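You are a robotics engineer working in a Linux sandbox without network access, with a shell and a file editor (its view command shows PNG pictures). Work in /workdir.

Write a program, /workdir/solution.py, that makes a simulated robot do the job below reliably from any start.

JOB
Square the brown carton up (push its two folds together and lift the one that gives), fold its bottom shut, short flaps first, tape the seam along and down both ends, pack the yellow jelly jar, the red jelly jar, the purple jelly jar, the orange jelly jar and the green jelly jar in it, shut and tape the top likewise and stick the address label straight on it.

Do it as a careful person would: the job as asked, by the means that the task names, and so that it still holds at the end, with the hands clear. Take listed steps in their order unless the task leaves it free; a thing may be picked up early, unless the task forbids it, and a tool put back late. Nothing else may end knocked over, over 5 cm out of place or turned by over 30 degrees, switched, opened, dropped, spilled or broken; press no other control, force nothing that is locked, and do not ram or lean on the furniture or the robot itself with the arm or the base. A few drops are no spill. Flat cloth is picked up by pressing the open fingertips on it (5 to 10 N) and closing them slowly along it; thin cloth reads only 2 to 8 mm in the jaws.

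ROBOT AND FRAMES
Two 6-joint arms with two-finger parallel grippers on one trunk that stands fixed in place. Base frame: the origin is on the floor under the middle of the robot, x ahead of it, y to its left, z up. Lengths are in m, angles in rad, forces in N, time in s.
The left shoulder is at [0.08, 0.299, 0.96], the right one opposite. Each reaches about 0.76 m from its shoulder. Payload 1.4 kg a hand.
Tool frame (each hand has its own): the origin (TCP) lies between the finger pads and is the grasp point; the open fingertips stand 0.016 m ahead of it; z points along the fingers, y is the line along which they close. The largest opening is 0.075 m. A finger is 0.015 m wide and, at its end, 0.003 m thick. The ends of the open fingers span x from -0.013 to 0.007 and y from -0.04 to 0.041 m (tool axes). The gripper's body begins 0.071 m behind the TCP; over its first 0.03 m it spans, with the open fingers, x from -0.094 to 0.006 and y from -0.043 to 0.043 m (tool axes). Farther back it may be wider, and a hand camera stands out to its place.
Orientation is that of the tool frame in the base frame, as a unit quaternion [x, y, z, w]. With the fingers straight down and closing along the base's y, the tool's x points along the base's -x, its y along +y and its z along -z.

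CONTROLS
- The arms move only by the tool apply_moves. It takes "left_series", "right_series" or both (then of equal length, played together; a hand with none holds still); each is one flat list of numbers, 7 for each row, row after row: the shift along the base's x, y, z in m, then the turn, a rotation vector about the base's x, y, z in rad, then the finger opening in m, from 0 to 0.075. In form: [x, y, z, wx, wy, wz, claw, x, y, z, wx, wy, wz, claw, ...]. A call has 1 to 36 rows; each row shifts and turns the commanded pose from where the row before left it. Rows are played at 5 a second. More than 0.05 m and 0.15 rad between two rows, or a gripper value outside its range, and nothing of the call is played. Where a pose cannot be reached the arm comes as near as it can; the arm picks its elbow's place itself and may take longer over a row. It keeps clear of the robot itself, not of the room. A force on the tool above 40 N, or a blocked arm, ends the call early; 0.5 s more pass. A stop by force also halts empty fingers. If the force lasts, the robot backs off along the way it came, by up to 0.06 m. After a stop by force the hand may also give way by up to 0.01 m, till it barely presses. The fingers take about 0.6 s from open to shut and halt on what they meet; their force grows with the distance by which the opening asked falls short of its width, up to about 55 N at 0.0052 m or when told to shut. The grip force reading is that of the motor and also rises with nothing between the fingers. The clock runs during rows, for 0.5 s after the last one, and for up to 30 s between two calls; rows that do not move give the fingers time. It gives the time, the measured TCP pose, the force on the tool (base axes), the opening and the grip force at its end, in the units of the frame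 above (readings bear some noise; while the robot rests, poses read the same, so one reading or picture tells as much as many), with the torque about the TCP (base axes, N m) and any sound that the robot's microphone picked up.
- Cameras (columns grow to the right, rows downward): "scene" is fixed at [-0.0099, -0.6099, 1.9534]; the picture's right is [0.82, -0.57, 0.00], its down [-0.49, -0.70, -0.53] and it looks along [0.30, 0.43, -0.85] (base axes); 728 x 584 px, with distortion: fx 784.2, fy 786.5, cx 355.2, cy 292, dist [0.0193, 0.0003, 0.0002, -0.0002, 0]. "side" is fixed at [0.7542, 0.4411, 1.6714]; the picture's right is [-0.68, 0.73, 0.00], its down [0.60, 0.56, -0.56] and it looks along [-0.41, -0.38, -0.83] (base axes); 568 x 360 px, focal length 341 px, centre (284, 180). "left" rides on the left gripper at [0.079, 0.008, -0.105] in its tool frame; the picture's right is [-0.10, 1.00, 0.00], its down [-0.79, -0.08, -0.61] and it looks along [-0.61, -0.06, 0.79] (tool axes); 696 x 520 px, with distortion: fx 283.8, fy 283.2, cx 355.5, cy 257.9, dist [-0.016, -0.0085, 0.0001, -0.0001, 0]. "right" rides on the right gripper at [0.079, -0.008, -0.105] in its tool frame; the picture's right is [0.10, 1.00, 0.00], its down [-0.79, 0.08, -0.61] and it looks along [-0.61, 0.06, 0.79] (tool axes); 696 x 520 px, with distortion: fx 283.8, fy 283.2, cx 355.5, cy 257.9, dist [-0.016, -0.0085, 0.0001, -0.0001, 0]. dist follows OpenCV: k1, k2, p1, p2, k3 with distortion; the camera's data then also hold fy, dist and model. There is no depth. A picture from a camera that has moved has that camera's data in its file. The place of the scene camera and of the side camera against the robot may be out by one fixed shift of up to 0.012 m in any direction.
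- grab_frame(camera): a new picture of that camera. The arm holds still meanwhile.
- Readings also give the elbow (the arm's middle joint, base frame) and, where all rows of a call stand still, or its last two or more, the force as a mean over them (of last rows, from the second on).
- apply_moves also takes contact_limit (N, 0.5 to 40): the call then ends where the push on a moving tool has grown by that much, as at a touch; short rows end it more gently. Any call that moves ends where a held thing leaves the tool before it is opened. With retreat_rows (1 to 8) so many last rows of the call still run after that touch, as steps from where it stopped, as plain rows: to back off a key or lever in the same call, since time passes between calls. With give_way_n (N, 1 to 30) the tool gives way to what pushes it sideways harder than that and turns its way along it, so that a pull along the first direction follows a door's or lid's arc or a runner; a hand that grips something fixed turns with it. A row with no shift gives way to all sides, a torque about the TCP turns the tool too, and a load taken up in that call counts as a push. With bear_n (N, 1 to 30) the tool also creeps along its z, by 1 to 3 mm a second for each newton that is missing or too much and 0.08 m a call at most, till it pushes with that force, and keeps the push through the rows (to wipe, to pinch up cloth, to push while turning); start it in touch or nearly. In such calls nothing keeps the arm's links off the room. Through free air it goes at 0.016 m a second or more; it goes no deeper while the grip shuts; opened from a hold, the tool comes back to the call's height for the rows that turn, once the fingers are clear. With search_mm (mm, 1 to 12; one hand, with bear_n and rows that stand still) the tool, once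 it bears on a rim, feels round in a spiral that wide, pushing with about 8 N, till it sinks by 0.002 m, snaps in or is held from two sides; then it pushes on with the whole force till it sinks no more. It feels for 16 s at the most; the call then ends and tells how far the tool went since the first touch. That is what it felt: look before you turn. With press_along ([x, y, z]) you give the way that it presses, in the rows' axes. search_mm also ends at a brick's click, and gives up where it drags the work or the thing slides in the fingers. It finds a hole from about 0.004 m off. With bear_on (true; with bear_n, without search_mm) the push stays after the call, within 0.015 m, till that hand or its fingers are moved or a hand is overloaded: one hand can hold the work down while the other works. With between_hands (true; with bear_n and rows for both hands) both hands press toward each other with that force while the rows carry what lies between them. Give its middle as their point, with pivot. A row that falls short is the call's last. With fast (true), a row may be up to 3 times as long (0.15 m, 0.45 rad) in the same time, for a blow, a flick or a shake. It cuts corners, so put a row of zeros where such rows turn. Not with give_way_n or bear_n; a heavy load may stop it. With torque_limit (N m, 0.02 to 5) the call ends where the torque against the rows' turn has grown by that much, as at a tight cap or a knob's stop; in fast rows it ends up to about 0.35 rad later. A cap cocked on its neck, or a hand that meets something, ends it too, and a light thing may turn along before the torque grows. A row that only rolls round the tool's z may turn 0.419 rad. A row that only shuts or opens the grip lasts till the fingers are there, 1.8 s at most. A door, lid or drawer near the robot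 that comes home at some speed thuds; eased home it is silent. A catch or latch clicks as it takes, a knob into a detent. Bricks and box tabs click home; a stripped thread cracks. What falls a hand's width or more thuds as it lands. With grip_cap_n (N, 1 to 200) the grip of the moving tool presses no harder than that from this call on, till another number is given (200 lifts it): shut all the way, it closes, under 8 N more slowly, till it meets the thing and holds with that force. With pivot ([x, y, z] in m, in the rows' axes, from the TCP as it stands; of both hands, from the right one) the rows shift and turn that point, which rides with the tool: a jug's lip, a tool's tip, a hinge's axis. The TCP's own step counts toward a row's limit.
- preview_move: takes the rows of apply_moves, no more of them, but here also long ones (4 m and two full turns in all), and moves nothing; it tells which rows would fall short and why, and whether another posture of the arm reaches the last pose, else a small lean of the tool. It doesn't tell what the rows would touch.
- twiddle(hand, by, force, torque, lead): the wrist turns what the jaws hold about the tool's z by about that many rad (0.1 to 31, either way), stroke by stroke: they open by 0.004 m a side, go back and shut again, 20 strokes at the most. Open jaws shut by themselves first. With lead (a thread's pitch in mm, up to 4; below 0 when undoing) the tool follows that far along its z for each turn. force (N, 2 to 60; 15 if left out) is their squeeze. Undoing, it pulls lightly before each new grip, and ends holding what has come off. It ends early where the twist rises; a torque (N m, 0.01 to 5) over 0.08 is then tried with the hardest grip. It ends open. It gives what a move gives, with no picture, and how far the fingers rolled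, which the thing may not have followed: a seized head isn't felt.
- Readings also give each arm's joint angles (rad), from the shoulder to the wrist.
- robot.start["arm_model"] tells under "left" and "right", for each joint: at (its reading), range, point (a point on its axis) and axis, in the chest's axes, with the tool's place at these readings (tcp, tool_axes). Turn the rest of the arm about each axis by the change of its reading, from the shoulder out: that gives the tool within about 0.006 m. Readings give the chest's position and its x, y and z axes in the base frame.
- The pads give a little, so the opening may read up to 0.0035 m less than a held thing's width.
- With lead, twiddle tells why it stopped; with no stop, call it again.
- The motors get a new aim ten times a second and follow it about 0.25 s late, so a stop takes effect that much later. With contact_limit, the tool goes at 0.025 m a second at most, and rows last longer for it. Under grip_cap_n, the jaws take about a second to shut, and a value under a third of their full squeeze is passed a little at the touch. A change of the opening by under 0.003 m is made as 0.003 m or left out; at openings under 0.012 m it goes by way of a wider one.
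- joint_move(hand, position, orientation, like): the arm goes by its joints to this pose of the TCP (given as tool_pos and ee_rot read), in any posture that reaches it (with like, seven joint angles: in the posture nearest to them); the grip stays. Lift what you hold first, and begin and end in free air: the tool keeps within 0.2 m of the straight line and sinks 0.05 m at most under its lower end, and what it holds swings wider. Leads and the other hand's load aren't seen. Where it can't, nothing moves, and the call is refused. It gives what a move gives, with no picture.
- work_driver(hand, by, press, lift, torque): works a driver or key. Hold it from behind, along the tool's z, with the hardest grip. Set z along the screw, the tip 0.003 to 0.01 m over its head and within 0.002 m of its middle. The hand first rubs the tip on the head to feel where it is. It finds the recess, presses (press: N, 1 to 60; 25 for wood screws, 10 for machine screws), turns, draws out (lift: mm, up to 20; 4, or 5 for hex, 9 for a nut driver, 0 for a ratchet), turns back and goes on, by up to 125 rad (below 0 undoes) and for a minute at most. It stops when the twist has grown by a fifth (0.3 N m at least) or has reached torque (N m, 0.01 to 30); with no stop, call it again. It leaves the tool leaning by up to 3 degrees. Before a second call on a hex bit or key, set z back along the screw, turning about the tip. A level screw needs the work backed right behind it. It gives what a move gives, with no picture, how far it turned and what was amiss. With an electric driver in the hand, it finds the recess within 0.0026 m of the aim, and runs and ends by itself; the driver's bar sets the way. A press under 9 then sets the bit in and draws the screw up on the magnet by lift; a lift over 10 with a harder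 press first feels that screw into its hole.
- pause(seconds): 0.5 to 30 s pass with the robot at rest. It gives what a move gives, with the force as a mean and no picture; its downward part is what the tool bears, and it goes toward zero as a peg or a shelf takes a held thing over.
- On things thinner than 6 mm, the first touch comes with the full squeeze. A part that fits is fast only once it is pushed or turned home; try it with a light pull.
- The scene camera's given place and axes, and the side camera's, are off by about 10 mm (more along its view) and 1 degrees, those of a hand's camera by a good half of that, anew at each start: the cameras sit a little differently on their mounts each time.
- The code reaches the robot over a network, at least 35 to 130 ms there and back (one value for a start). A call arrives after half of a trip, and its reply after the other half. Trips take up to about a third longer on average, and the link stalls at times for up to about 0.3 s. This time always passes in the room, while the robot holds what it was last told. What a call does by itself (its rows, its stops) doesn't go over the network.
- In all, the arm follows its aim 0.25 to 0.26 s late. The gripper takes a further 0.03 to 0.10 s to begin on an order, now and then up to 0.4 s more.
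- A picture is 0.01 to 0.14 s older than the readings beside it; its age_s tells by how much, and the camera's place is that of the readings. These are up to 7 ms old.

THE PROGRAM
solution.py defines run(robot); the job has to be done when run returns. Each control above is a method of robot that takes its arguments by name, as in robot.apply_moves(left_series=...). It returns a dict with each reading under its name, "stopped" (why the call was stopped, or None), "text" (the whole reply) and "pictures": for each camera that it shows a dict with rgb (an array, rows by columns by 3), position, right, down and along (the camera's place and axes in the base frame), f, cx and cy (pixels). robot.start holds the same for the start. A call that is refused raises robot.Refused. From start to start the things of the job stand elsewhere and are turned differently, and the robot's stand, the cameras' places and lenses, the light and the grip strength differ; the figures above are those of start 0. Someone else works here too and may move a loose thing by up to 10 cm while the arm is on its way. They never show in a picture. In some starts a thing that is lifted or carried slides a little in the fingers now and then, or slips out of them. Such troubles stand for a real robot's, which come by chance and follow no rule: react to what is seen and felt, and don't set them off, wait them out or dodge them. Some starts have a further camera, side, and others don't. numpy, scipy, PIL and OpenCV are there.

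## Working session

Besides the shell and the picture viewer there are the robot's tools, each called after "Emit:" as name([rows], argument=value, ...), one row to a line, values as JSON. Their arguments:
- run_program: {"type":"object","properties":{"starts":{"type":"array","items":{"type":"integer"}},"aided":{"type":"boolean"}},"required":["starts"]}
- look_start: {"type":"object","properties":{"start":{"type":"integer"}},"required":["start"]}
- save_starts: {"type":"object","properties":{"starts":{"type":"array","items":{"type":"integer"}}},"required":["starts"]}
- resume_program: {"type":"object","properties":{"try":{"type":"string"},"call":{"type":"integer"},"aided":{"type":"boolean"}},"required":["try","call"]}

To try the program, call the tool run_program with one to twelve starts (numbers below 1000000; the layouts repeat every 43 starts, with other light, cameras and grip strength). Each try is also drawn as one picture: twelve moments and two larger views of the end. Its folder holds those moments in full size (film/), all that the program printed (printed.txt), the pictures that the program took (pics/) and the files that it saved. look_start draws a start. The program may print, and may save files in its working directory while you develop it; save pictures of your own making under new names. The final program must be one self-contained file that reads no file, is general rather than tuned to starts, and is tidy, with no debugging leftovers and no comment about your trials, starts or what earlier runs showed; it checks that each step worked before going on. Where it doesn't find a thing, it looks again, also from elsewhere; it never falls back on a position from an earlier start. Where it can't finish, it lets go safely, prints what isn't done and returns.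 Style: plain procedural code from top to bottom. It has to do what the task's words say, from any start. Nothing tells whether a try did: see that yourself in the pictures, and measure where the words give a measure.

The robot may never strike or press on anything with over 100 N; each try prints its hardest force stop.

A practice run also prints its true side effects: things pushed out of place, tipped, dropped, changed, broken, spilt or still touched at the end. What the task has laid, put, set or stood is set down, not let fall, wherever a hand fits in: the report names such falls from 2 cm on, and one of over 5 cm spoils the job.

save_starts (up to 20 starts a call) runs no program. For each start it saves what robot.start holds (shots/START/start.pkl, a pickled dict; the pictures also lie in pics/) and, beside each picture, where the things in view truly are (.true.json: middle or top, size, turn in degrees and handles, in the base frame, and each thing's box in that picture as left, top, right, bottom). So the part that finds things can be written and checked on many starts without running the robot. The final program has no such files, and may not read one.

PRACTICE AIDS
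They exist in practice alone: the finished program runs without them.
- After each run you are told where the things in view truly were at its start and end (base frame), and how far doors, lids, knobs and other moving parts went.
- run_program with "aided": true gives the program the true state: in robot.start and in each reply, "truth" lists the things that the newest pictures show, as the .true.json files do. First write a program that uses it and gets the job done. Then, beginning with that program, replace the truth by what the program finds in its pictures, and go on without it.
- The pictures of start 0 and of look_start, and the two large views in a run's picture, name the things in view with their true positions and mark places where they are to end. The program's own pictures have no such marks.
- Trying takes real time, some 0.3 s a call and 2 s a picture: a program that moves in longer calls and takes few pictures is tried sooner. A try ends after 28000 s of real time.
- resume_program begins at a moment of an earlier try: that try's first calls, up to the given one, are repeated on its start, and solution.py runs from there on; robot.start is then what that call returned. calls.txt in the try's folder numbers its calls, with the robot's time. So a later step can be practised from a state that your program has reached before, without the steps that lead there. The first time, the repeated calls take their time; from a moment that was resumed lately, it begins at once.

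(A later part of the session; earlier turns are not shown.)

```bash
cd /workdir; cat src/c_room.py src/d_carton.py src/f_find.py src/g_plan.py src/h_look.py
```

```text
# ---------------------------------------------------------------- keeping clear
# The arms are balls (x, y, z, radius); everything else is boxes (middle, axes, half sizes).

def balls(*rows):
    return np.array(rows, float).reshape(-1, 4)


UPPER_BALLS = balls(*[(0, 0, z, 0.045) for z in (0.09, 0.15, 0.21, 0.264)])
FORE_BALLS = balls(*[(x, 0, 0.06, 0.036) for x in (0.03, 0.08, 0.13, 0.18)])
WRIST_BALLS = balls((0, 0.015, 0, 0.04), (0, -0.015, 0, 0.04), (0.03, 0, 0.06, 0.03), (WRIST, 0, 0.07, 0.04))
LINK_BALLS = len(UPPER_BALLS) + len(FORE_BALLS) + len(WRIST_BALLS)
PALM_BALLS = balls(*[(x, y, -0.058, 0.02) for x in (-0.01, -0.044, -0.078) for y in (-0.028, 0.028)],
                   *[(-0.044, 0, z, 0.036) for z in (-0.09, -0.125, -0.16, -0.185)],
                   (0.015, 0, -0.112, 0.012), (0.045, 0, -0.112, 0.012), (0.085, 0.01, -0.112, 0.024), (0.085, -0.01, -0.112, 0.024))
FINGER_BALLS = balls((0, 0.002, 0.011, 0.006), *[(x, 0.006, -0.004, 0.008) for x in (0.001, -0.014, -0.029)],
                     *[(x, 0.01, -0.022, 0.012) for x in (-0.003, -0.027, -0.05)],
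                     *[(x, 0.015, -0.039, 0.016) for x in (-0.007, -0.04, -0.074)])
ROBOT_BOXES = [(vec(0, 0, 0.76), np.eye(3), vec(0.158, 0.41, 0.108)), (vec(-0.02, 0, 1.1), np.eye(3), vec(0.1, 0.12, 0.3))]


def placed(group, p, R):
    return np.column_stack([group[:, :3] @ R.T + p, group[:, 3]])


def arm_balls(hand, q, claw):
    finger = FINGER_BALLS + (0, claw / 2, 0, 0)
    tool = np.vstack([PALM_BALLS, finger, finger * (1, -1, 1, 1), S.held[hand]])
    return np.vstack([placed(g, *frame) for g, frame in zip((UPPER_BALLS, FORE_BALLS, WRIST_BALLS, tool), links(hand, q))])


def pose_balls(hand, waypoint):
    return arm_balls(hand, inverse(hand, *waypoint[:2])[0], waypoint[2])


def gaps(group, boxes, others=balls()):
    """For each ball, its distance from the nearest box or other ball."""
    gap = np.full(group.shape[:-1], 1.0)
    for middle, axes, half in boxes:
        out = abs((group[..., :3] - middle) @ axes) - half
        gap = np.minimum(gap, np.linalg.norm(np.maximum(out, 0), axis=-1) + np.minimum(out.max(-1), 0))
    if len(others):
        apart = cdist(group[..., :3].reshape(-1, 3), others[:, :3]) - others[:, 3]
        gap = np.minimum(gap, apart.min(1).reshape(gap.shape))
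    return gap - group[..., 3]


def slab(top, beyond=-1.0):
    return vec(beyond + 1, 0, top - 0.5), np.eye(3), vec(1, 2, 0.5)


def other_arm(hand):
    """Its links count as thicker than they are, as the robot keeps them well apart."""
    group = pose_balls(OTHER[hand], S.aim[OTHER[hand]])
    group[:LINK_BALLS, 3] += 0.025
    return group


def steps_between(corners, step):
    return np.vstack([np.linspace(a, b, 2 + int(abs(b - a).max() / step))[1:] for a, b in zip(corners, corners[1:])])


def route(hand, goal):
    """Joint angles of a short way to the goal on which every part of the arm keeps or gains room."""
    def sweep(way):
        """The arm's balls along a way, and their room from the arm's own base and from each group of obstacles."""
        swept = np.array([arm_balls(hand, q, claw) for q in way])
        ahead = np.einsum("nbi,in->nb", swept[..., :2] - ARM_BASE[hand][:2], [np.cos(way[:, 0]), np.sin(way[:, 0])])
        from_base = np.where(np.arange(swept.shape[1]) < LINK_BALLS, 1, ahead - swept[..., 3] - 0.052)
        return swept[..., :3], np.array([from_base, *(gaps(swept, *group) for group in groups)])

    def cost(vias):
        corners = np.vstack([ends[0], vias, ends[1]])
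        swept, room = sweep(steps_between(corners, 0.09))
        away = np.linalg.norm(swept[:, None] - at_ends, axis=3)
        need = np.minimum(0.03, (room_at_ends[:, None] - 0.006 + 0.15 * away).min(2))
        return np.maximum(need - room, 0).max((1, 2)).sum(), abs(np.diff(corners, axis=0)).max(1).sum()

    claw = max(goal[2], S.aim[hand][2])
    ends = np.array([inverse(hand, *w[:2])[0] for w in (S.aim[hand], goal)])
    groups = [([slab(S.table + CLUTTER, 0.26), slab(S.table + 0.3, BACK)], balls()), (ROBOT_BOXES, balls()),
              (carton_boxes(), balls()), ([], other_arm(hand))]
    at_ends, room_at_ends = sweep(ends)
    low, high = limits(hand, 0.15) + S.errors[hand][:6]
    best = np.linspace(*ends, 4)[1:3]
    lack, length = cost(best)
    chance = np.random.default_rng(int(S.reply["time_s"]))
    for attempt in range(1500):
        if (attempt == 0 or attempt > 40) and lack < (0.001 if attempt < 500 else 0.008):
            break
        change = chance.normal(0, chance.choice([0.04, 0.12, 0.35]), (2, 6)) * chance.integers(0, 2, (2, 6))
        trial = np.clip(best + (change[0] if attempt % 3 == 0 else change), low, high)
        result = cost(trial)
        if 100 * result[0] + result[1] < 100 * lack + length:
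            best, (lack, length) = trial, result
    if lack > 0.012:
        raise Trouble(f"no free way for the {hand} arm")
    return np.vstack([ends[0], best, ends[1]])


def travel(hand, goal, speed=0.25):
    """Takes the hand through free air to a pose."""
    if hand in S.adrift:
        S.adrift.discard(hand)
        command_anew(hand, *aim_here(hand))
    way = steps_between(route(hand, reachable(hand, goal)), 0.12)
    S.trim[hand] = np.zeros(6)
    claws = np.where(np.arange(len(way)) < len(way) // 2, max(goal[2], S.aim[hand][2]), goal[2])
    move(hand, *[(*forward(hand, q), claw, NO_PUSH) for q, claw in zip(way, claws)], speed=speed)


# ---------------------------------------------------------------- the carton's shape
# Its frame: u along the seam, w across it, z out of the opening that is worked on, origin in that opening's middle.
# Flaps, in this order: at -u, +u (the short ones), -w, +w (the long ones); they stand at 0 and lie shut at 90 degrees.

HALF_LENGTH, HALF_WIDTH, WALL, FLAP, CARD = 0.11, 0.075, 0.101, 0.076, 0.0035
CLUTTER, BACK = 0.075, 0.7
LYING, STANDING = 90, 0


def carton(x, y, table, yaw, skew, flaps, stance, under):
    """The carton at rest on the table, with its walls and flaps as boxes."""
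    across = vec(np.cos(rad(skew)), np.sin(rad(skew)), 0)
    aslant = vec(across[1], -across[0], 0)
    parts = []
    for k, (to, along, half, out) in enumerate([(-HALF_LENGTH * EX, across, HALF_WIDTH, -aslant), (HALF_LENGTH * EX, across, HALF_WIDTH, aslant),
                                                (-HALF_WIDTH * across, EX, HALF_LENGTH, -EY), (HALF_WIDTH * across, EX, HALF_LENGTH, EY)]):
        sunk = CARD * (k < 2)
        parts.append((to + out * CARD / 2 - EZ * WALL / 2, (along, EZ, out), (half, WALL / 2 - sunk)))
        for up, a, hinge in ((EZ, rad(flaps[k]), 0), (-EZ, rad(under), WALL)):
            lies, face = up * np.cos(a) - out * np.sin(a), out * np.cos(a) + up * np.sin(a)
            parts.append((to - EZ * hinge - up * sunk + face * CARD / 2 + lies * FLAP / 2, (along, lies, face), (half - 0.003, FLAP / 2)))
    axes = rot_z(rad(yaw)) @ rot_x(rad(stance))
    height = CARD + (HALF_WIDTH * across[1] if stance == LYING else WALL + (FLAP - CARD) * (under < 45))
    middle = vec(x, y, table + height)
    boxes = [(middle + axes @ m, axes @ np.array(A).T, vec(*half, CARD / 2)) for m, A, half in parts]
    return SimpleNamespace(middle=middle, axes=axes, table=table, yaw=yaw, skew=skew, flaps=np.array(flaps, float),
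                           stance=stance, under=under, boxes=boxes)


def body(box):
    return box.middle - box.axes[:, 2] * WALL / 2


def carton_boxes():
    return S.box.boxes if S.box else []


# ---------------------------------------------------------------- finding the things

TABLE_LOW, TABLE_HIGH = (0.2, -0.8), (0.8, 0.72)
# Rows of hue, its tolerance, least and most saturation, least and most brightness; glare makes a lid pale.
COLOURS = {"yellow": [(48, 9, 0.5, 1.2, 0.35, 1.2)], "red": [(-2, 15, 0.3, 1.2, 0.15, 1.2), (-2, 8, 0.15, 1.2, 0.6, 1.2)],
           "purple": [(-62, 48, 0.15, 1.2, 0.08, 0.75)], "orange": [(27, 9, 0.53, 1.2, 0.4, 1.2), (23, 8, 0.15, 1.2, 0.75, 1.2)],
           "green": [(95, 30, 0.2, 1.2, 0.15, 1.2)], "brown": [(37, 20, 0.14, 0.65, 0.3, 1.2)],
           "white": [(0, 400, -1, 0.17, 0.55, 1.2)], "dark": [(0, 400, -1, 1.2, -1, 0.42)]}


def colour_match(rgb, name):
    h, s, v = cv2.split(cv2.cvtColor(rgb / 255, cv2.COLOR_RGB2HSV))
    margins = [[(tolerance - abs((h - hue + 180) % 360 - 180)) / 4, (s - pale) / 0.1, (vivid - s) / 0.1, (v - dim) / 0.1, (bright - v) / 0.1]
               for hue, tolerance, pale, vivid, dim, bright in COLOURS[name]]
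    return np.clip(0.5 + np.min(margins, axis=1).max(0), 0, 1)


def overlooking(views, points):
    return [view for view in views if view["place"][2] > points[..., 2].max() + 0.04]


def colour_layer(views, points, name):
    """How many of the views that show each point from above give it that colour, as a share."""
    total, count = np.zeros(points.shape[:-1]), 0.3
    for view in overlooking(views, points):
        pixels, shown = project(view, points)
        total, count = total + shown * colour_match(sample(view["smooth"], pixels), name), count + shown
    return total / count


def edge_layer(views, points):
    """How much of an edge the views agree on at each point, from 0 to 1."""
    top = consensus(overlooking(views, points), points)
    slope = np.linalg.norm([ndimage.gaussian_filter(top, (0.8, 0.8, 0), order=o) for o in ((1, 0, 0), (0, 1, 0))], axis=(0, 3))
    return ndimage.gaussian_filter(slope ** 2 / (slope ** 2 + 4), 0.8)


def weighted(points, total):
    return np.column_stack([points[:, :2], np.full(len(points), total / len(points))])


def patch(x0, x1, y0, y1):
    return grid((x0 + 0.001, y0 + 0.001), (x1, y1), 0, 0.002).reshape(-1, 3)


def ring(x, y, inner, outer):
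    points = patch(-outer, outer, -outer, outer)
    distance = np.linalg.norm(points, axis=1)
    return points[(distance >= inner) & (distance <= outer)] + (x, y, 0)


def window(near, z):
    return grid(*((TABLE_LOW, TABLE_HIGH) if near is None else (near[:2] - 0.3, near[:2] + 0.3)), z, 0.002)


# The tape gun's frame: origin in the roller's middle, x away from the handle, y toward the roll, z along the roller.
# A gun that stands on edge has its origin in the roll's middle, with x level.
# A jar's origin is in its foot; a fallen one's is in its middle, with x toward the lid.
# The label's origin is in its middle, with x toward the feeder's back.
GUN, LABEL, JARS = "tape gun", "address label", ("yellow", "red", "purple", "orange", "green")
FALLEN = {name: "fallen " + name for name in JARS}
ON_EDGE = {form: rot_y(-rad(pitch)) @ rot_x(rad(roll))
           for form, roll, pitch in (("gun on its roll", -90, 22), ("gun over the table's edge", -90, 34), ("gun on its roller", 90, 7))}
ROLL, HANDLE = vec(-0.102, 0.0596, 0), (vec(-0.226, 0.0335, 0), np.eye(3), vec(0.063, 0.009, 0.0145))
JAR_RADIUS, JAR_HEIGHT, LABEL_HALF = 0.025, 0.065, vec(0.057, 0.038, 0)
LABEL_EDGES, FEEDER = box_edges([(0 * EZ, np.eye(3), LABEL_HALF)]), (vec(0.029, 0, -0.038), np.eye(3), vec(0.055, 0.059, 0.037))


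def kind(height, edges, boxes, layer, patterns, yaws, spread, nudges=()):
    """How a thing lies on the table, its edges and body, and the colours that it shows from above at the layer's height."""
    return SimpleNamespace(height=height, edges=edges, boxes=boxes, layer=layer, patterns=patterns, yaws=yaws, spread=spread, nudges=nudges)


JAR_EDGES = [circle(EZ * JAR_HEIGHT, 0.0234), circle(EZ * 0.0525, 0.0234), circle(EZ * 0.002, 0.0245)]
JAR_BODY = drum(EZ * JAR_HEIGHT / 2, 0.024, JAR_HEIGHT / 2)
FEEDER_RIM = np.vstack([patch(-0.025, 0.075, 0.042, 0.056), patch(-0.025, 0.075, -0.056, -0.042), patch(0.062, 0.078, -0.042, 0.042)])
KINDS = {name: kind(0, JAR_EDGES, JAR_BODY, 0.064,
                    {name: [weighted(ring(0, 0, 0, 0.023), 0.8), weighted(ring(0, 0, 0.028, 0.038), -0.55)],
                     "edge": [weighted(ring(0, 0, 0.021, 0.026), 0.6), weighted(ring(0, 0, 0, 0.016), -0.6)]}, [0], (0.005, 0.005, 0.001, 0.01))
         for name in JARS}
ON_ITS_SIDE = outline_at(-JAR_HEIGHT / 2 * EX, rot_y(np.pi / 2), JAR_EDGES, JAR_BODY)
KINDS.update({FALLEN[name]: kind(JAR_RADIUS, [ON_ITS_SIDE[:2]], ON_ITS_SIDE[2], JAR_RADIUS,
                                 {name: [weighted(patch(-0.032, 0.032, -0.024, 0.024), 1), weighted(ring(0, 0, 0.045, 0.055), -0.6)]},
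                                 np.arange(0, 180, 15), (0.006, 0.006, 0.001, 10), [(0 * EX, a) for a in range(30, 360, 30)]) for name in JARS})
GUN_EDGES = [box_edges([HANDLE], 3)] + [circle(middle + s * 0.025 * EZ, r, n) for s in (-1, 1)
                                        for middle, r, n in ((ROLL, 0.053, 36), (ROLL, 0.0366, 24), (0 * EZ, 0.011, 12))]
GUN_BODY = [HANDLE] + drum(ROLL, 0.053, 0.025) + drum(0 * EZ, 0.011, 0.025)
KINDS[GUN] = kind(0.029, GUN_EDGES, GUN_BODY, 0.05,
                  {"red": [weighted(ring(*ROLL[:2], 0, 0.034), 0.5), weighted(ring(*ROLL[:2], 0.04, 0.05), -0.4),
                           weighted(patch(-0.28, -0.17, 0.024, 0.042), 0.5), weighted(patch(-0.28, -0.17, -0.001, 0.011), -0.2),
                           weighted(patch(-0.28, -0.17, 0.055, 0.067), -0.2)]}, np.arange(-60, 61, 2), (0.01, 0.01, 0.002, 3),
                  [(ROLL - rot_z(rad(a)) @ ROLL, a) for a in (-8, -4, 4, 8)])
KINDS.update({form: kind(0.055, [edgewise[:2]], edgewise[2], 0.05,
                         {"orange": [weighted(patch(-0.05, 0.05, -0.022, 0.022), 0.6), weighted(ring(0, 0, 0.07, 0.08), -0.4)],
                          "red": [weighted(patch(-0.17, -0.07, -0.012, 0.012), 0.6)]}, np.arange(0, 360, 5), (0.01, 0.01, 0.004, 5),
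                         [(0 * EX, a) for a in (-12, -6, 6, 12)] + [(0.008 * d, 0) for d in (EX, -EX, EY, -EY)])
              for form, R in ON_EDGE.items() for edgewise in [outline_at(-R @ ROLL, R, GUN_EDGES, GUN_BODY)]})
KINDS[LABEL] = kind(0.075, [LABEL_EDGES, box_edges([FEEDER], 3)], [FEEDER], 0.075,
                    {"white": [weighted(patch(-0.055, 0.055, -0.036, 0.036), 0.4), weighted(FEEDER_RIM, -0.2)], "dark": [weighted(FEEDER_RIM, 0.2)],
                     "edge": [weighted(LABEL_EDGES[0], 0.6), weighted(FEEDER_RIM, -0.4)]}, np.arange(-70, 71, 2), (0.01, 0.01, 0.002, 3),
                    [(0.006 * d, 0) for d in (EX, -EX, EY, -EY)] + [(FEEDER[0] - rot_z(rad(a)) @ FEEDER[0], a) for a in (-90, 90)])


def thing(name, p, R, score=0):
    overhang = [(0 * EZ, np.eye(3), LABEL_HALF + 0.003)] * (name == LABEL)
    return SimpleNamespace(p=p, R=R, score=score, boxes=boxes_at(p, R, KINDS[name].boxes + overhang))


def thing_outline(name, p, R):
    points, ways, boxes = outline_at(p, R, KINDS[name].edges, KINDS[name].boxes)
    return points, ways, boxes + (S.box.boxes if S.box and S.box.skew > 10 else [])


def lid_bonus(views, name, p):
    """A little for a lid at this place that has the jar's colour; much below zero if it has another jar's colour or place."""
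    if room_round(p, thing_boxes(name)) < -0.02:
        return -1
    shares = {jar: colour_layer(views, (p + ring(0, 0, 0, 0.018) + JAR_HEIGHT * EZ)[None], jar).mean() for jar in JARS}
    lead = shares.pop(name) - max(shares.values())
    return min(0.15 * lead, 1.5 * (lead + 0.1))


def fit_thing(views, name, p, yaw):
    """How well the thing fits the pictures near this place, and where it does so best."""
    sort = KINDS[name]
    x, score = fit_edges(views, lambda v: thing_outline(name, v[:3], rot_z(rad(v[3]))), [*p[:2], S.table + sort.height, yaw], sort.spread)
    return score, x[:3], x[3]


def likely_places(views, name, near, height):
    """Where the thing's colours show best at that height over the table."""
    sort, points = KINDS[name], window(near, S.table + height)
    layers = [colour_layer(views, points, what) if what in COLOURS else edge_layer(views, points) for what in sort.patterns]
    vacant = gaps(np.dstack([points[..., :2], points[..., 2] * 0 + S.table + 0.03, points[..., 2] * 0]), thing_boxes(name)) > 0.004
    pattern = [np.vstack(rows) for rows in sort.patterns.values()]
    return best_matches([layer * vacant * (points[..., 0] < BACK + 0.05) for layer in layers], points, pattern, sort.yaws, 30)


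def find_thing(views, name, last=None):
    """The thing where it stands on the table, or None; glare may hide its top's colour, so its side and its last place are tried too."""
    def fit(p, yaw, rough):
        score, p, yaw = fit_thing(views, name, p, yaw)
        return score + (name in JARS and lid_bonus(views, name, p)) + 0.5 * (rough - 0.4), p, yaw, rough

    sort = KINDS[name]
    peaks = likely_places(views, name, last and last.p, sort.layer)
    fits = [fit(peak[:2], *peak[2:]) for peak in peaks[:5]] + ([fit(last.p, yaw_of(last.R), 0.6 if name in JARS else 0.35)] if last else [])
    if not last and max(f[0] for f in fits) < 0.7:
        fits += [fit(peak[:2], *peak[2:]) for peak in [*peaks[5:], *likely_places(views, name, None, sort.layer / 2)[:8]]]
    _, p, yaw, rough = best = max(fits, key=lambda f: f[0])
    score, p, yaw, _ = max([best] + [fit(p + rot_z(rad(yaw)) @ by, yaw + a, rough) for by, a in sort.nudges], key=lambda f: f[0])
    note(name, round(score, 2), round(rough, 2))
    if last and name in FALLEN.values():
        yaw += 180 * ((rot_z(rad(yaw))[:, 0] @ last.R[:, 0]) < 0)
    return thing(name, p, rot_z(rad(yaw)), score) if score - 0.5 * max(rough - 0.4, 0) > 0.45 else None


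def carton_outline(box):
    return *box_edges(box.boxes), box.boxes


def numbers(box):
    return vec(*box.middle[:2], box.table, box.yaw, box.skew, *box.flaps)


def remade(box, x):
    return carton(*x[:5], x[5:], box.stance, box.under)


def fit_carton(views, box, spread):
    x, score = fit_edges(views, lambda v: carton_outline(remade(box, v)), numbers(box), spread)
    return remade(box, x), score


def find_flat_carton(views, table, table_spread):
    edges, _, boxes = carton_outline(carton(0, 0, 0, 0, 2, [0] * 4, LYING, 0))
    lines = edges[~hidden(edges, EZ, boxes)]
    pattern = [np.vstack([weighted(lines, 1), weighted(np.vstack([lines + 0.009 * c for c in CORNERS[::2]]), -1)]),
               weighted(patch(-0.185, 0.185, -0.125, 0.125), 0.6)]
    points = window(None, table + 0.009)
    layers = [edge_layer(views, points), colour_layer(views, points, "brown")]
    fits = [fit_carton(views, carton(x, y, table, yaw, 2, [0] * 4, LYING, 0), [0.01, 0.01, table_spread, 2] + [0.1] * 5)
            for x, y, yaw, _ in best_matches(layers, points, pattern, np.arange(-150, -29, 1.5), 3)]
    box, score = max(fits, key=lambda fit: fit[1])
    note("flat", round(score, 2))
    return box if score > 0.45 else None


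def place_scene_camera(view):
    """Learns the fixed camera's errors from the edges of the things that the hands' cameras have found."""
    parts = [carton_outline(S.box)] + [thing_outline(name, t.p, t.R) for name, t in S.things.items()]
    points, ways, boxes = np.vstack([p[0] for p in parts]), np.vstack([p[1] for p in parts]), [b for p in parts for b in p[2]]
    shown = ~hidden(points, view["place"], boxes)
    points, ways, middle = points[shown] - view["place"], ways[shown], S.box.middle - view["place"]

    def seen_as(x):
        """x: the camera's shift, then its turn beyond that which keeps it on the carton."""
        Q = turn(x[3:] - np.cross(middle, x[:3]) / (middle @ middle))
        return view["place"] + (points - x[:3]) @ Q, ways @ Q, [], Q

    trials = [np.r_[0, 0, 0, view["axes"] @ (a, b, 0)] for a in np.arange(-0.04, 0.041, 0.005) for b in np.arange(-0.04, 0.041, 0.005)]
    trials.sort(key=lambda x: -agreement([view], seen_as(x)[:3], 3))
    x, score = max((fit_edges([view], lambda v: seen_as(v)[:3], x, [0.02] * 6, (5, 4, 3, 3, 2, 2, 1.5, 1.2)) for x in trials[:6]), key=lambda fit: fit[1])
    S.errors[SCENE] = np.r_[x[:3], rotvec(seen_as(x)[3])]
    note("scene", round(score, 2), S.errors[SCENE])


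def shrunk(view, by):
    smooth, free = (cv2.resize(a.astype(np.float32), None, fx=1 / by, fy=1 / by, interpolation=cv2.INTER_AREA) for a in (view["smooth"], view["free"]))
    return dict(view, smooth=smooth, free=free > 0.99, f=view["f"] / by, fy=view.get("fy", view["f"]) / by,
                cx=(view["cx"] + 0.5) / by - 0.5, cy=(view["cy"] + 0.5) / by - 0.5)


def follow_carton(views, box, place, yaw, skew, flaps):
    """The carton that the pictures show near the expected one, given how far each of its measures may be off."""
    spread = vec(place, place, 0.0015 if box.stance == LYING else 0.0002, yaw, skew, *np.broadcast_to(flaps, 4)) + 1e-4
    rough = [shrunk(v, 3) if v["hand"] in HANDS else v for v in views]

    def worth(x, pictures, tolerance):
        return agreement(pictures, carton_outline(remade(box, x)), tolerance) - 0.002 * (((x - numbers(box)) / spread) ** 2).sum()

    def fit(x, pictures, scales):
        return fit_edges(pictures, lambda v: carton_outline(remade(box, v)), x, np.minimum(spread, [0.01, 0.01, 1, 3, 4, 5, 5, 5, 5]), scales)[0]

    def with_best_flaps(x, pictures):
        for k in 5 + np.flatnonzero(spread[5:] > 2):
            trials = [np.r_[x[:k], a, x[k + 1:]] for a in numbers(box)[k] + np.arange(-2.5 * spread[k], 2.5 * spread[k], 3) if -20 < a < 109]
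            x = max([x] + trials, key=lambda t: worth(t, pictures, 1.5))
        return x

    starts = numbers(box) + spread * np.random.default_rng(0).normal(size=(int(20 + 6000 * place), 9)) * vec(1, 1, 0, 1, 1, 0, 0, 0, 0)
    starts = sorted([numbers(box), *starts], key=lambda x: -worth(x, rough, 4))[:8]
    starts = sorted((fit(x, rough, (4, 3, 2, 1.5)) for x in starts), key=lambda x: -worth(x, rough, 1.5))[:3]
    fits = [fit(fit(with_best_flaps(x, rough), rough, (2, 1.5)), views, (3, 2, 1.5, 1.2)) for x in starts]
    x = max(fits, key=lambda t: worth(t, views, 1.5))
    return remade(box, x), agreement(views, carton_outline(remade(box, x)))


# ---------------------------------------------------------------- choosing poses

def frame(middle, axes):
    return SimpleNamespace(middle=middle, axes=axes)


def on(base, tip, R, claw=0.0, push=(0, 0, 0)):
    """A waypoint in a frame such as the carton's: the fingertips' place, the hand's axes, its opening and its push."""
    R = base.axes @ R
    return base.middle + base.axes @ tip - R @ TIP, R, claw, np.r_[base.axes @ push, 0, 0, 0]


def tip_in(base, hand):
    p, R = where(hand)
    return (p + R @ TIP - base.middle) @ base.axes


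def backed(waypoint, by):
    p, R, claw, _ = waypoint
    return p - by * R[:, 2], R, claw, NO_PUSH


def thing_boxes(*but):
    return [box for name, known in S.things.items() if name not in but for box in known.boxes]


def edge_balls(*cartons):
    edges = np.vstack([box_edges(box.boxes)[0] for box in cartons])
    return np.c_[edges, np.zeros(len(edges))]


def room_for(group):
    """The least gap between these balls and the things on the table."""
    near = [box for box in thing_boxes() if cdist([box[0]], group[:, :3]).min() < np.linalg.norm(box[2]) + 0.05]
    return gaps(group, near).min()


def room_on_way(frames):
    """The least room that the carton has when it is carried through these frames."""
    shape = placed(edge_balls(S.box), -S.box.middle @ S.box.axes, S.box.axes.T)
    return room_for(np.vstack([placed(shape, base.middle, base.axes) for base in frames]))


def spare(hand, waypoints, boxes=(), others=balls(), back=0.0):
    """How well the arm fits at these poses, and on the way in from that far back: 1 is amply, below 0 not at all."""
    least = min(min(reserve(hand, *w[:2]) for w in waypoints) / 0.12, 1)
    if least < 0:
        return least - 10
    group = np.array([pose_balls(hand, w) for w in [*waypoints, backed(waypoints[0], back)]])
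    room = gaps(group, [*boxes, *ROBOT_BOXES, slab(S.table - 0.005), slab(S.table + 0.3, BACK + 0.03)], others)
    return min(least, (room / np.minimum(0.4 * group[..., 3], 0.01)).min())


def choose(options, worth, enough=0.8):
    """The first option that is good enough, or else the best one, with its worth."""
    best = (None, -np.inf)
    for option in options:
        value = worth(option)
        if value > best[1]:
            best = (option, value)
        if value >= enough:
            break
    return best


# ---------------------------------------------------------------- looking

CAMERAS, USUAL_TABLE, LEAST_TABLE = (LEFT, RIGHT, SCENE), 0.735, {LEFT: 0.41, RIGHT: 0.55}


def rest_pose(hand, aside=0.28):
    """Out of the way, with the camera on the working place."""
    return vec(0.28, aside * SIDE[hand], S.table + 0.27), pointing(-45 * SIDE[hand], 22)


def rest(*hands, aside=0.28):
    for hand in hands:
        travel(hand, pose(hand, *rest_pose(hand, aside), 0.0 if S.grip[hand] else WIDE))


def look_around():
    """Pictures from many sides, taken with the hands that hold nothing."""
    views = []
    for hand in (h for h in HANDS if not busy(h)):
        for entry in SURVEY[1:7]:
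            if spare(hand, [survey_pose(hand, *entry)], carton_boxes(), other_arm(hand)) >= 1:
                with suppress(Trouble):
                    travel(hand, survey_pose(hand, *entry))
                    views.append(look(hand))
        rest(hand)
    return views + [look(SCENE)]


def survey():
    S.table = USUAL_TABLE
    views = calibrate()
    for _ in range(2):
        S.box = S.box or find_flat_carton(views, S.table, 0.01)
        S.table = S.box.table if S.box else S.table
        for name in (GUN, LABEL, "green", "purple", "red", "yellow", "orange"):
            found = S.things.get(name) or find_thing(views, name)
            if found:
                S.things[name] = found
        missing = [called(name) for name in (GUN, LABEL, *JARS) if name not in S.things] + ["carton"] * (not S.box)
        if not missing:
            break
        views += [v for v in look_around() if v["hand"] in HANDS]
    else:
        raise Trouble("not found: " + ", ".join(missing))
    S.reach = {h: max(LEAST_TABLE[h], *(SIDE[h] * S.things[name].p[1] for name in JARS)) for h in HANDS}
    rest(*HANDS)
    place_scene_camera(look(SCENE))


def other_stances(box):
    """How the carton may have come to rest instead, as long as it is empty."""
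    if box.skew < 25 or any(S.packed.values()):
        return []
    taped = box.under > 45 or S.tape_holds
    shapes = [(0, LYING, 90 * taped), (0, STANDING, 90 * taped)] + [(90, STANDING, 0)] * taped
    return [carton(*(body(box) - rot_z(rad(box.yaw))[:, 1] * WALL / 2 * (stance == LYING))[:2], box.table, box.yaw, box.skew, [flaps] * 4, stance, under)
            for flaps, stance, under in shapes if (stance, under) != (box.stance, box.under)]


def see_carton(place=0.008, yaw=3, skew=0, flaps=0, cameras=CAMERAS):
    """Brings what is known of the carton up to date; tells how far it is from where it was thought to be."""
    def moved():
        return np.linalg.norm(box.middle - S.box.middle) + 0.1 * abs(rad(box.yaw - S.box.yaw))

    expect(table=S.table)
    S.views = [look(c) for c in cameras]
    box, score = follow_carton(S.views, S.box, place, yaw, skew, flaps)
    if score < 0.42:
        S.views = [look(c) for c in CAMERAS]
        box, score = max([(box, score)] + [follow_carton(S.views, guess, 0.05, 15, 2 * skew, 2 * np.asarray(flaps))
                                           for guess in [S.box, *other_stances(S.box)]], key=lambda fit: fit[1])
    if score < (0.33 if moved() < 0.025 else 0.42):
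        raise Trouble("the carton is not to be seen")
    distance, S.box = moved(), box
    return distance


def expect(**changes):
    """Notes what a step should have done to the carton."""
    box = S.box
    S.box = carton(**{**dict(x=box.middle[0], y=box.middle[1], table=box.table, yaw=box.yaw, skew=box.skew, flaps=box.flaps,
                             stance=box.stance, under=box.under), **changes})
```

```bash
cd /workdir; cat src/p_job.py; cat dev/fallen.py; cat dev/sol.sh
```

```text
# ---------------------------------------------------------------- after a trouble

def back_off(hand):
    """Takes the hand off the work; it lets go of all but a thing that it carries."""
    if S.grip[hand] and not (holds_gun(hand) or holds_jar(hand) or S.grip[hand].name == LABEL):
        S.things[S.grip[hand].name] = S.taken_from[S.grip[hand].name]
        unhold(hand)
    ease(hand)
    if not S.grip[hand] and holds(hand, -1, 1):
        move(hand, *[pose(hand, claw=opening(hand) + 0.015)] * 3)
    p, R = where(hand)
    inside = S.box and S.box.stance == STANDING and (abs(tip_in(S.box, hand)[:2]) < (HALF_LENGTH, HALF_WIDTH)).all()
    if inside or S.grip[hand]:
        shift(hand, max(0.08, S.box.middle[2] + 0.13 - p[2]) * EZ, speed=0.08)
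    else:
        shift(hand, 0.06 * unit(EZ - 2 * R[:, 2]), speed=0.08)


def put_back(hand):
    if S.grip[hand].name == GUN:
        put_gun_back()
    elif S.grip[hand].name in JARS:
        stand_jar(hand, S.taken_from[S.grip[hand].name].p)
    elif S.grip[hand].name != LABEL:
        put_jar(hand, S.taken_from[S.grip[hand].name].p, S.taken_from[S.grip[hand].name].R)


def withdraw():
    """Empties the hands and takes them out of the way, as far as that can be done."""
    for hand in HANDS:
        with suppress(Trouble):
            back_off(hand)
    for hand in sorted(HANDS, key=lambda h: bool(S.grip[h])):
        with suppress(Trouble):
            if S.grip[hand]:
                put_back(hand)
            rest(hand)


def short_flaps_covered():
    return S.box.flaps[NEAR_FLAP] > 15 or S.box.flaps[FAR_FLAP] > 22


def see_carton_anew():
    """Bent flaps that no tape holds have sprung half way up, but the short ones may be wedged, or lie under the long ones."""
    loose = S.box.stance == STANDING and not S.tape_holds
    if loose:
        expect(flaps=S.bent * (0.55, 0.55, 0.5, 0.5))
    see_carton(0.015, 6, 8 * (S.box.skew > 10), (10 + S.bent * (0.11, 0.11, 0.02, 0.02)) * loose)
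    if loose and short_flaps_covered():
        expect(flaps=[86, 86, *S.box.flaps[2:]])
        see_carton(0.005, 2, 2, (0, 0, 4, 4))


def persist(step, *arguments):
    """Does a step; after a trouble it takes the hands away, looks at the carton again and tries anew."""
    for S.attempt in range(7):
        try:
            if S.attempt and S.box:
                see_carton_anew()
            return step(*arguments)
        except (Trouble, ValueError) as trouble:
            print(f"{step.__name__.replace('_', ' ')}: {trouble}")
            withdraw()
    raise Trouble("a step failed again and again")


# ---------------------------------------------------------------- the job

def square_carton():
    if S.box.stance == LYING:
        clear_the_way()
        clear_gun_away()
    if S.box.skew < 25:
        open_up()
    if S.box.stance == LYING:
        stand_up()


def fold_short_flaps():
    lean = S.box.flaps[FAR_FLAP]
    hold_far_flap(False)
    if S.box.skew < 80:
        square_up()
    else:
        travel(LEFT, before_flap(LEFT_FLAP, *LEFT_TOUCH))
        see_carton(0.005, 2)
    bend_left_flap()
    draw_into_place()
    change_holding_hand(lean)
    fold_right_flap()
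    straddle_short_flaps()


def fold_shut():
    """Goes on from wherever the flaps stand."""
    if not S.tape_holds:
        covered = short_flaps_covered()
        draw_into_place(covered)
        if not covered:
            fold_short_flaps()
        elif S.box.flaps[NEAR_FLAP] < 15:
            press_short_flaps()
        if S.box.flaps[NEAR_FLAP] < 35:
            bend_long_flaps()
        else:
            fold_near_flap()
        shut_far_flap()
        unfold(LEFT, NEAR_FLAP, *NEAR_TOUCH)
    shut_near_flap()


def shut_and_tape():
    if RIGHT in S.untaped:
        put_gun_back()
        fold_shut()
        tape_right_half()
        S.untaped.remove(RIGHT)
        lift_off(LEFT)
        rest(LEFT)
    if LEFT in S.untaped:
        tape_left_half()
        S.untaped.remove(LEFT)
        rest(RIGHT)
    put_gun_back()
    rest(RIGHT)
    expect(flaps=[90] * 4)
    see_carton(0.005, 2, 2)
    S.untaped = {hand for hand in HANDS if tape_missing(hand)}
    if S.untaped:
        raise Trouble("the tape does not cover the seam")


def turn_over():
    if S.box.under < 45:
        push_away()
        tip_over()
    if S.box.stance == LYING:
        stand_up()
        let_go_of_flap(RIGHT)
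    if S.box.under < 45:
        raise Trouble("the carton is still upside down")
    S.untaped, S.tape_holds, S.bent = set(HANDS), False, np.zeros(4)
    expect(flaps=[0] * 4, skew=90)
    rest(RIGHT)


def stick_label():
    if not (S.grip[LEFT] or S.label_on):
        if S.attempt:
            S.things.pop("feeder", None)
            seek(LABEL)
        push_away()
        push_to_the_left()
        turn_for_label()
        make_room_for_label()
        take_label()
    if not S.label_on:
        lay_label()
    wipe_label()


STEPS = [("finding the things", survey), ("squaring the carton up", square_carton), ("shutting and taping the bottom", shut_and_tape),
         ("turning the carton over", turn_over), *[(f"packing the {name} jar", pack_jar, name) for name in JARS],
         ("shutting and taping the top", shut_and_tape), ("sticking the label on", stick_label)]


def run(robot):
    begin(robot)
    for done, (title, *step) in enumerate(STEPS):
        note("STEP", done, title)
        try:
            persist(*step)
        except Trouble:
            print("Not done: " + ", ".join(title for title, *_ in STEPS[done:]))
            return
    print("The carton is packed, taped and labelled.")
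"fallen.py RUN from to name : finder on saved pictures"
import sys; sys.path.insert(0,'/workdir/dev')
from post import *
def views_of(r,a,b):
    V=[]
    for f in sorted(glob.glob(r+'/my/*_*.pkl')):
        n=int(os.path.basename(f).split('_')[0])
        if a<=n<=b and 'track' not in f: v=pickle.load(open(f,'rb')); v['rgb']=np.array(Image.open(f[:-3]+'jpg')); V.append(v)
    return revive(V)
if __name__=='__main__':
    import lib; lib.note=lambda *a:print(*a,end=' | ')
    r,H,P=opened(sys.argv[1]); a,b=int(sys.argv[2]),int(sys.argv[3]); state(H,P,b); name=sys.argv[4]; V=views_of(r,a,b)
    for form in (name,FALLEN[name]):
        t=time.time(); f=find_thing(V,form); print(len(V),f and (f.p.round(3),round(yaw_of(f.R))),'%.1fs'%(time.time()-t))
    print([(t2m(t['centre']).round(3),t['yaw'],{k:v for k,v in t.items() if k not in('name','centre','yaw','box','size')}) for t in S.reply['truth'] if t['name']=='jelly jar' and t['tilt']>45])
#!/bin/bash
# sol.sh 'body lines' : writes a dev solution.py
{ echo "import sys; sys.path.insert(0,'/workdir/dev')"; echo "from lib import *"; echo "@main"; echo "def run(robot):"; echo "$1" | sed 's/^/    /'; } > /workdir/solution.py
```

```bash
cd /workdir; cat src/k_carry.py; cat dev/lib.py; cat dev/post.py
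```

```text
# ---------------------------------------------------------------- carrying things

GUN_NOSE = balls((-0.035, 0.02, 0, 0.028), (0, 0, 0.015, 0.013), (0, 0, -0.015, 0.013), (-0.005, 0.045, 0, 0.026))
GUN_BALLS = np.vstack([GUN_NOSE, balls(*[(x, 0.0335, 0, 0.017) for x in (-0.275, -0.25, -0.225, -0.2, -0.175)]),
                       np.c_[circle(ROLL, 0.028, 6)[0], [0.028] * 6]])
BODIES = {GUN: (GUN_BALLS, 3.7, vec(-0.114, 0.044, 0)), LABEL: (balls(), 0.0, 0 * EZ),
          **{name: (balls((0, 0, 0.024, 0.025), (0, 0, 0.042, 0.025)), 1.2, 0.03 * EZ) for name in JARS},
          **{FALLEN[name]: (balls((-0.009, 0, 0, 0.025), (0.009, 0, 0, 0.025)), 1.2, 0 * EZ) for name in JARS}}


def hold(hand, name, p, R):
    """Notes how a thing lies in the hand."""
    place, axes = where(hand)
    S.grip[hand] = grip = SimpleNamespace(name=name, p=(p - place) @ axes, R=axes.T @ R)
    shape, weight, middle = BODIES[name]
    S.held[hand], S.load[hand] = placed(shape, grip.p, grip.R), (weight, grip.p + grip.R @ middle)
    S.things.pop(name, None)


def unhold(hand):
    S.grip[hand], S.held[hand], S.load[hand] = None, balls(), NO_LOAD


def held_pose(hand):
    p, R = where(hand)
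    return p + R @ S.grip[hand].p, R @ S.grip[hand].R


def bring(hand, p, R, push=0 * EZ):
    """The waypoint that puts the held thing at this pose, where it pushes with its origin."""
    axes = R @ S.grip[hand].R.T
    place = p - axes @ S.grip[hand].p
    return place, axes, S.aim[hand][2], np.r_[push, np.cross(p - place - axes @ TIP, push)]


def called(name):
    return name + " jar" * (name not in (GUN, LABEL))


def seek(name):
    """Looks for a thing all over the table, and rights it if it has fallen over."""
    forms = [name, *([FALLEN[name]] if name in JARS else ON_EDGE if name == GUN else [])]
    for _ in range(3):
        for form in forms:
            S.things.pop(form, None)
        views = look_around()
        found = {form: find_thing(views, form) for form in forms}
        form = max(forms, key=lambda f: found[f].score if found[f] else 0)
        if not found[form]:
            break
        S.things[form] = found[form]
        if form in ON_EDGE:
            lay_gun_flat(form)
        elif form != name:
            right_jar(name)
        if name in S.things:
            return
    raise Trouble(f"the {called(name)} is not to be seen")


def moved_things():
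    """Brings the places of the things up to date from the last pictures, where those clearly show one elsewhere; names these."""
    moved = []
    for name, old in [(name, S.things[name]) for name in (GUN, *JARS, LABEL) if name in S.things]:
        score, p, _ = fit_thing(S.views, name, old.p, yaw_of(old.R))
        if score < 0.5 or np.linalg.norm(p - old.p) > 0.015:
            found = find_thing(S.views, name, old)
            if found and found.score > max(0.65, score) and 0.015 < np.linalg.norm(found.boxes[0][0] - old.boxes[0][0]) < 0.16:
                S.things[name] = found
                moved.append(called(name))
    return moved


def check_things():
    moved = moved_things()
    if moved:
        raise Trouble(f"the {moved[0]} has been moved")


def see_thing(name, hand):
    """Looks at a thing from close by; tells if it is where it was thought to be."""
    old = S.things.pop(name)
    found = find_thing([look(hand), look(SCENE)], name, old)
    if not found:
        seek(name)
        return False
    S.things[name] = found
    note("thing", name, herr(name, found.p, found.R))
    return np.linalg.norm(found.p - old.p) + 0.15 * np.linalg.norm(rotvec(found.R @ old.R.T)) < 0.015


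def has_moved(name, hand):
    old, views = S.things[name].p, [look(hand), look(SCENE)]
    score, p, _ = fit_thing(views, name, old, 0)
    note("close", name, round(score, 2), round(lid_bonus(views, name, p), 2), (p - old) * 1000)
    return score + max(lid_bonus(views, name, p), 0) < 0.4 or np.linalg.norm((p - old)[:2]) > 0.01


def approach(hand, name, grip_on, back):
    """Brings the open hand before a thing, which may have been moved meanwhile, and gives the pose for gripping it."""
    if name not in S.things:
        seek(name)
    for _ in range(4):
        travel(hand, backed(grip_on(S.things[name]), back))
        if see_thing(name, hand):
            S.taken_from[name], goal = S.things[name], grip_on(S.things[name])
            if np.linalg.norm(rotvec(goal[1] @ S.aim[hand][1].T)) > 0.25:
                travel(hand, backed(goal, back))
            return goal
    raise Trouble(f"the {called(name)} does not keep its place")


def close(hand):
    move(hand, *[pose(hand, claw=0.0)] * 3)


def set_down(hand, p, R, claw):
    """Lowers the held thing till it stands, and opens the hand."""
    move(hand, bring(hand, p + 0.012 * EZ, R), speed=0.08)
    settle(hand, within=0.002, most=4)
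    move(hand, bring(hand, p - 0.002 * EZ, R), speed=0.03)
    note("down", miss(hand)[:3] * 1000, force(hand), herr(S.grip[hand].name, *held_pose(hand)))
    S.things[S.grip[hand].name] = thing(S.grip[hand].name, p, R)
    unhold(hand)
    move(hand, *[S.aim[hand]] * 2, *[pose(hand, claw=claw)] * 3)
# dev harness: production parts + logging, resume, cached calibration
import inspect,glob,os,json,pickle,sys,hashlib,time
for _f in sorted(glob.glob('/workdir/src/*.py')): exec(compile(open(_f).read(),_f,'exec'))
from PIL import Image
np.set_printoptions(precision=3,suppress=True,linewidth=200)
L,R_=LEFT,RIGHT
class D: n=0; hist={}; tag=''; quiet=False
def log(*a):
    with open('log.txt','a') as f: print(*a,file=f)
def truth(name): return [t for t in S.reply.get('truth',[]) if t['name']==name]
def t2m(p): return S.t2m[0]@vec(*p)+S.t2m[1]
def tsum():
    o={''.join(w[0] for w in t['name'].split()[2:4]):t['now'] for t in S.reply.get('truth',[]) if 'now' in t}
    return ' '.join(f'{k}{v:.0f}' for k,v in sorted(o.items()) if k not in('bw','lw') and (abs(v)>2 or k=='rw'))
def cerr(b):
    "model minus truth: middle (mm, carton axes), yaw, skew, true tilt"
    t=truth('brown carton')
    if not t or not hasattr(S,'t2m') or 'centre' not in t[0]: return None
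    c=t2m(t[0]['centre']); k=min((6,9),key=lambda k:np.linalg.norm(b.boxes[k][0]-c))
    w={x['name'].split()[2]:x['now'] for x in S.reply['truth'] if x['name'].endswith(' wall')}
    sk=w.get('right',w.get('left',180-w.get('back',180-b.skew))); sk=sk if k==6 and (b.skew-90)*(sk-90)>-50 or b.skew<60 else 180-sk if b.under>45 else sk
    dy=(b.yaw-t[0]['yaw']-np.degrees(rotvec(S.t2m[0])[2])+90)%180-90; A=rot_z(-rad(dy))@b.axes
    mid=c+(1 if k==6 else -1)*A@vec(HALF_WIDTH*np.cos(rad(sk)),HALF_WIDTH*np.sin(rad(sk))+CARD/2,0)+A[:,2]*WALL/2
    return np.r_[(b.middle-mid)@b.axes*1000,dy,b.skew-sk,t[0]['tilt']]
def terr(b):
    e=cerr(b)
    return '' if e is None else f"err{e[:3].round().astype(int)} y{e[3]:.1f} s{e[4]:.0f} t{e[5]:.0f}".replace('[ ','[')
def herr(name,p,R):
    "model minus truth (mm, thing axes)"
    if not hasattr(S,'t2m'): return ''
    f=lambda x:str((x*1000).round().astype(int)).replace('[ ','[')
    if name==GUN:
        t=truth('red tape gun')
        if not t or 'handles' not in t[0]: return ''
        a,b=(vec(-.1383,.0499,0)-(t2m(t[0]['centre'])-p)@R),(vec(-.232,.033,0)-(t2m(t[0]['handles'][0])-p)@R)
        return 'h'+f(b)+'r'+f(b+(a-b)*2.5)
    t=truth('address label' if name==LABEL else 'jelly jar'); c=p+R@vec(0,0,0.0325*(name!=LABEL))
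    return f(min(((c-t2m(x['centre']))@R for x in t if 'centre' in x),key=np.linalg.norm,default=0*EZ))
def snap():
    D.hist[D.n]=pickle.dumps({k:v for k,v in vars(S).items() if k not in('robot','reply','views','points','doubt')})
    with open('hist.pkl','ab') as f: pickle.dump((D.n,D.hist[D.n]),f)
_call,_play,_look=call,play,look
def call(name,**a):
    if name=='grab_frame' and S.swaying: call('pause',seconds=0.5)
    snap(); r=_call(name,**a); D.n+=1
    if r.get('stopped'): log(f'#{D.n}',name,str(r['stopped'])[:150])
    if name=='grab_frame':
        p=r['pictures'][a['camera']]; os.makedirs('my',exist_ok=True); Image.fromarray(p['rgb']).save(f"my/{D.n:03d}_{a['camera']}.jpg",quality=93,subsampling=0)
    return r
def show(hs,tag=''):
    r=S.reply; out=f"#{D.n} [{r['time_s']:.0f}] {tag} "
    for h in hs:
        p,R=where(h); c,Rc=S.aim[h][:2]
        out+=f"{h[0].upper()}{p} e{((p-c)*1000).round().astype(int)} r{np.degrees(np.linalg.norm(rotvec(R@Rc.T))):.0f} F{np.round(force(h)).astype(int)} o{opening(h)*1000:.0f} g{r[h+'_gripper_force']:.0f} "
    if r['stopped']: out+=' STOP '+str(r['stopped'])[:80]
    for k in r:
        if 'reach' in k or 'leant' in k or 'sound' in k or 'hear' in k: out+=f' {k[:60] if 'leant' in k else k[:24]}:{str(r[k])[:90]}'
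    log(' '.join(out.split()).replace('[ ','['))
def caller(): return [f.function for f in inspect.stack(0)[2:] if f.function not in('move','move_both','push_with','shift','steer','<listcomp>')][0][:12]
def play(rows):
    try: _play(rows)
    finally:
        pickle.dump((D.n,S.command,{k:v for k,v in S.reply.items() if k!='pictures'},caller()),open('replies.pkl','ab'))
        if not D.quiet or S.reply['stopped'] or any('reach' in k or 'leant' in k for k in S.reply): show(rows,caller())
def note(*a): log(f'{D.n}:',' '.join(' '.join(str(x.round(1) if isinstance(x,np.ndarray) and abs(x).max()>1 else x) for x in a).split()).replace('np.float64',''))
def look(hand,picture=None):
    v=_look(hand,picture)
    v['file']=os.path.abspath(f'my/{D.n:03d}_{hand}')
    if picture is None: pickle.dump({k:x for k,x in v.items() if k not in('rgb','smooth','free')},open(f"my/{D.n:03d}_{hand}.pkl",'wb'))
    return v
grab=look
def revive(V):
    S.held=getattr(S,'held',{h:balls() for h in HANDS})
    for i,v in enumerate(V):
        v['smooth']=cv2.GaussianBlur(v['rgb'].astype(np.float32),(0,0),0.7); v.setdefault('claw',0.075)
        if 'other arm' in v: v['arms']=v['other arm']
        if 'arms' not in v:
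            o=V[i^1] if len(V)==20 else None; v['arms']=arm_balls(o['hand'],o['joints']+S.errors[o['hand']][:6],0.075) if o else balls()
        v['free']=free_pixels(v)
    return V
def lean(V): return [{k:x for k,x in v.items() if k not in('smooth','free')} for v in V]
_follow=follow_carton
def follow_carton(views,box,*spread):
    t0=time.time(); b,sc=_follow(views,box,*spread)
    pickle.dump(([v['file'] for v in views],box,spread,b,S.reply.get('truth',[]),getattr(S,'t2m',None)),open(f'my/{D.n:03d}_track.pkl','wb'))
    note(f'see {sc:.2f} ({b.middle[0]:.3f},{b.middle[1]:.3f}) t{(b.table-S.table)*1000:.0f} y{b.yaw:.0f} s{b.skew:.0f}',b.flaps.round().astype(int),'|',terr(b),tsum())
    return b,sc
_calibrate=calibrate
def calibrate():
    f=S.cache
    if os.path.exists(f) and type(S.robot).__name__=='Fake':
        e,_,_,V=pickle.load(open(f,'rb')); S.errors.update(e); S.aim={h:(*where(h),WIDE,NO_PUSH) for h in HANDS}; return revive(V)
    return _calibrate()
def init(robot,src=None,n=None):
    begin(robot); D.n=0; D.hist={}; D.quiet=True
    if src:
        src=glob.glob(f'/workdir/runs/{src}*')[0]; f=open(src+'/hist.pkl','rb')
        try:
            while 1: k,v=pickle.load(f); D.hist[k]=v
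        except EOFError: pass
        with open('hist.pkl','wb') as g:
            for k in D.hist:
                if k<n: pickle.dump((k,D.hist[k]),g)
        vars(S).update(pickle.loads(D.hist[n])); S.trim={h:v.copy() for h,v in S.trim.items()}; D.n=n; S.grip=getattr(S,'grip',{h:None for h in HANDS}); return
    fresh(robot); survey()
def fresh(robot):
    key=hashlib.md5(repr([robot.start['left_tool_pos'],robot.start['right_tool_pos'],robot.start['pictures']['left']['f']]).encode()).hexdigest()[:8]
    S.cache=f'/workdir/cache/{key}.pkl'; log(os.getcwd(),key)
_survey=survey
def survey():
    T0=S.robot.start.get('truth',[]); n0=note; sc=[]; globals()['note']=lambda *a:sc.append(a[1])
    try: _survey()
    finally: globals()['note']=n0; note('survey',*sc,np.degrees(S.errors[LEFT][:6]).round().astype(int),np.degrees(S.errors[RIGHT][:6]).round().astype(int))
    P=np.array([t['centre'] for t in T0 if t['name'] in('jelly jar','address label') and 'centre' in t])
    if len(P)>2:
        M=np.array([t.p+EZ*0.032*(n!=LABEL) for n,t in S.things.items() if n!=GUN]); Q=M[cdist(P,M).argmin(1)]
        a,b=P-P.mean(0),Q-Q.mean(0); A=rot_z(np.arctan2(np.cross(a,b)[:,2].sum(),(a*b)[:,:2].sum())); S.t2m=(A,Q.mean(0)-A@P.mean(0)); note('t2m resid',(np.linalg.norm(P@A.T+S.t2m[1]-Q,axis=1)*1000).round())
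STEPS[0]=(STEPS[0][0],survey)
def print(*a,**k):
    import builtins,traceback
    if not k and sys._getframe(1).f_code.co_filename.startswith('/workdir/src'):
        e=sys.exc_info(); log(f'{D.n}: TROUBLE' if e[1] else f'{D.n}:',*a,' < '.join(f'{f.name}:{f.lineno}' for f in traceback.extract_tb(e[2])[::-1]) if e[1] else '')
    builtins.print(*a,**k)
def job(robot,first=0,last=99):
    if first==0: begin(robot); D.n=0; D.hist={}; D.quiet=True; fresh(robot)
    for k,(title,*step) in list(enumerate(STEPS))[first:last]: note('STEP',k,title,round(S.reply['time_s']),round(time.time()-T00)); persist(*step)
    note('ALL DONE')
T00=time.time()
def tip(p,R,off=(0,0,0.016)): return np.array(p)-R@np.array(off)
T=0.7345
def main(f):
    def run(robot):
        try: f(robot)
        except BaseException:
            import traceback; e=sys.exc_info(); log('FAIL',repr(e[1])[:300],' < '.join(f'{f.name}:{f.lineno}' for f in traceback.extract_tb(e[2])[::-1]))
        finally: snap(); log('end',D.n,round(S.reply['time_s']))
    return run
def why(hand,ws,boxes=(),others=balls()):
    "per waypoint: reserve(joint) and least gaps in mm (ball index)"
    o=[]
    for w in ws:
        q,st=motor_angles(hand,*w[:2]); m=np.minimum(q-JOINT_LOW,JOINT_HIGH-q); g=pose_balls(hand,w); s=f'r{reserve(hand,*w[:2]):.2f}j{m.argmin() if m.min()<8*st else "S"}'
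        for n,a in (('T',([slab(S.table)],balls())),('R',(ROBOT_BOXES,balls())),('B',(boxes,balls())),('O',([],others))):
            d=gaps(g,*a)
            if d.min()<0.02: k=(d/np.minimum(0.4*g[:,3],0.01)).argmin(); s+=f' {n}{d[k]*1000:.0f}#{k}'
        o.append(s)
    return ' | '.join(o)
"post.py RUN(e.g. 105_start17 or - for newest) from to : tips in the carton's frame (mm), miss from aim, forces, truth per call"
import sys; sys.path.insert(0,'/workdir/dev')
from lib import *
def stream(f):
    f=open(f,'rb')
    try:
        while 1: yield pickle.load(f)
    except EOFError: pass
def opened(r):
    r=sorted(glob.glob("/workdir/runs/"+("*" if r=="-" else r if "start" in r else r+"*")))[-1]
    return r,dict(stream(r+'/hist.pkl')),{x[0]:x[2:] for x in stream(r+'/replies.pkl')}
def state(H,P,n):
    vars(S).update(pickle.loads(H[n])); S.reply=P[max(k for k in P if k<=n)][0]
if __name__=='__main__':
    r,H,P=opened(sys.argv[1]); last={}
    for n in range(int(sys.argv[2]),int(sys.argv[3])+1):
        if n not in P or n not in H: continue
        state(H,P,n); o=f"{n} {P[n][1] if len(P[n])>1 else ''} "; b=ground(S.box) if S.box.stance == LYING and not os.environ.get('B') else S.box
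        for h in HANDS:
            p,R=where(h); t=tip_in(b,h); a=(S.aim[h][0]+S.aim[h][1]@TIP-b.middle)@b.axes
            if h not in last or np.linalg.norm(p-last[h])>0.0007: o+=f"{h[0].upper()}{(t*1e3).round().astype(int)} e{((t-a)*1e3).round().astype(int)} r{np.degrees(np.linalg.norm(rotvec(R@S.aim[h][1].T))):.0f} F{(force(h)@b.axes).round().astype(int)} o{opening(h)*1e3:.0f} "
            last[h]=p
        print(' '.join((o+'| '+terr(S.box)+' '+tsum()+(' STOP' if S.reply['stopped'] else '')+' '+str(S.reply.get('heard',''))).split()).replace('[ ','['))
```

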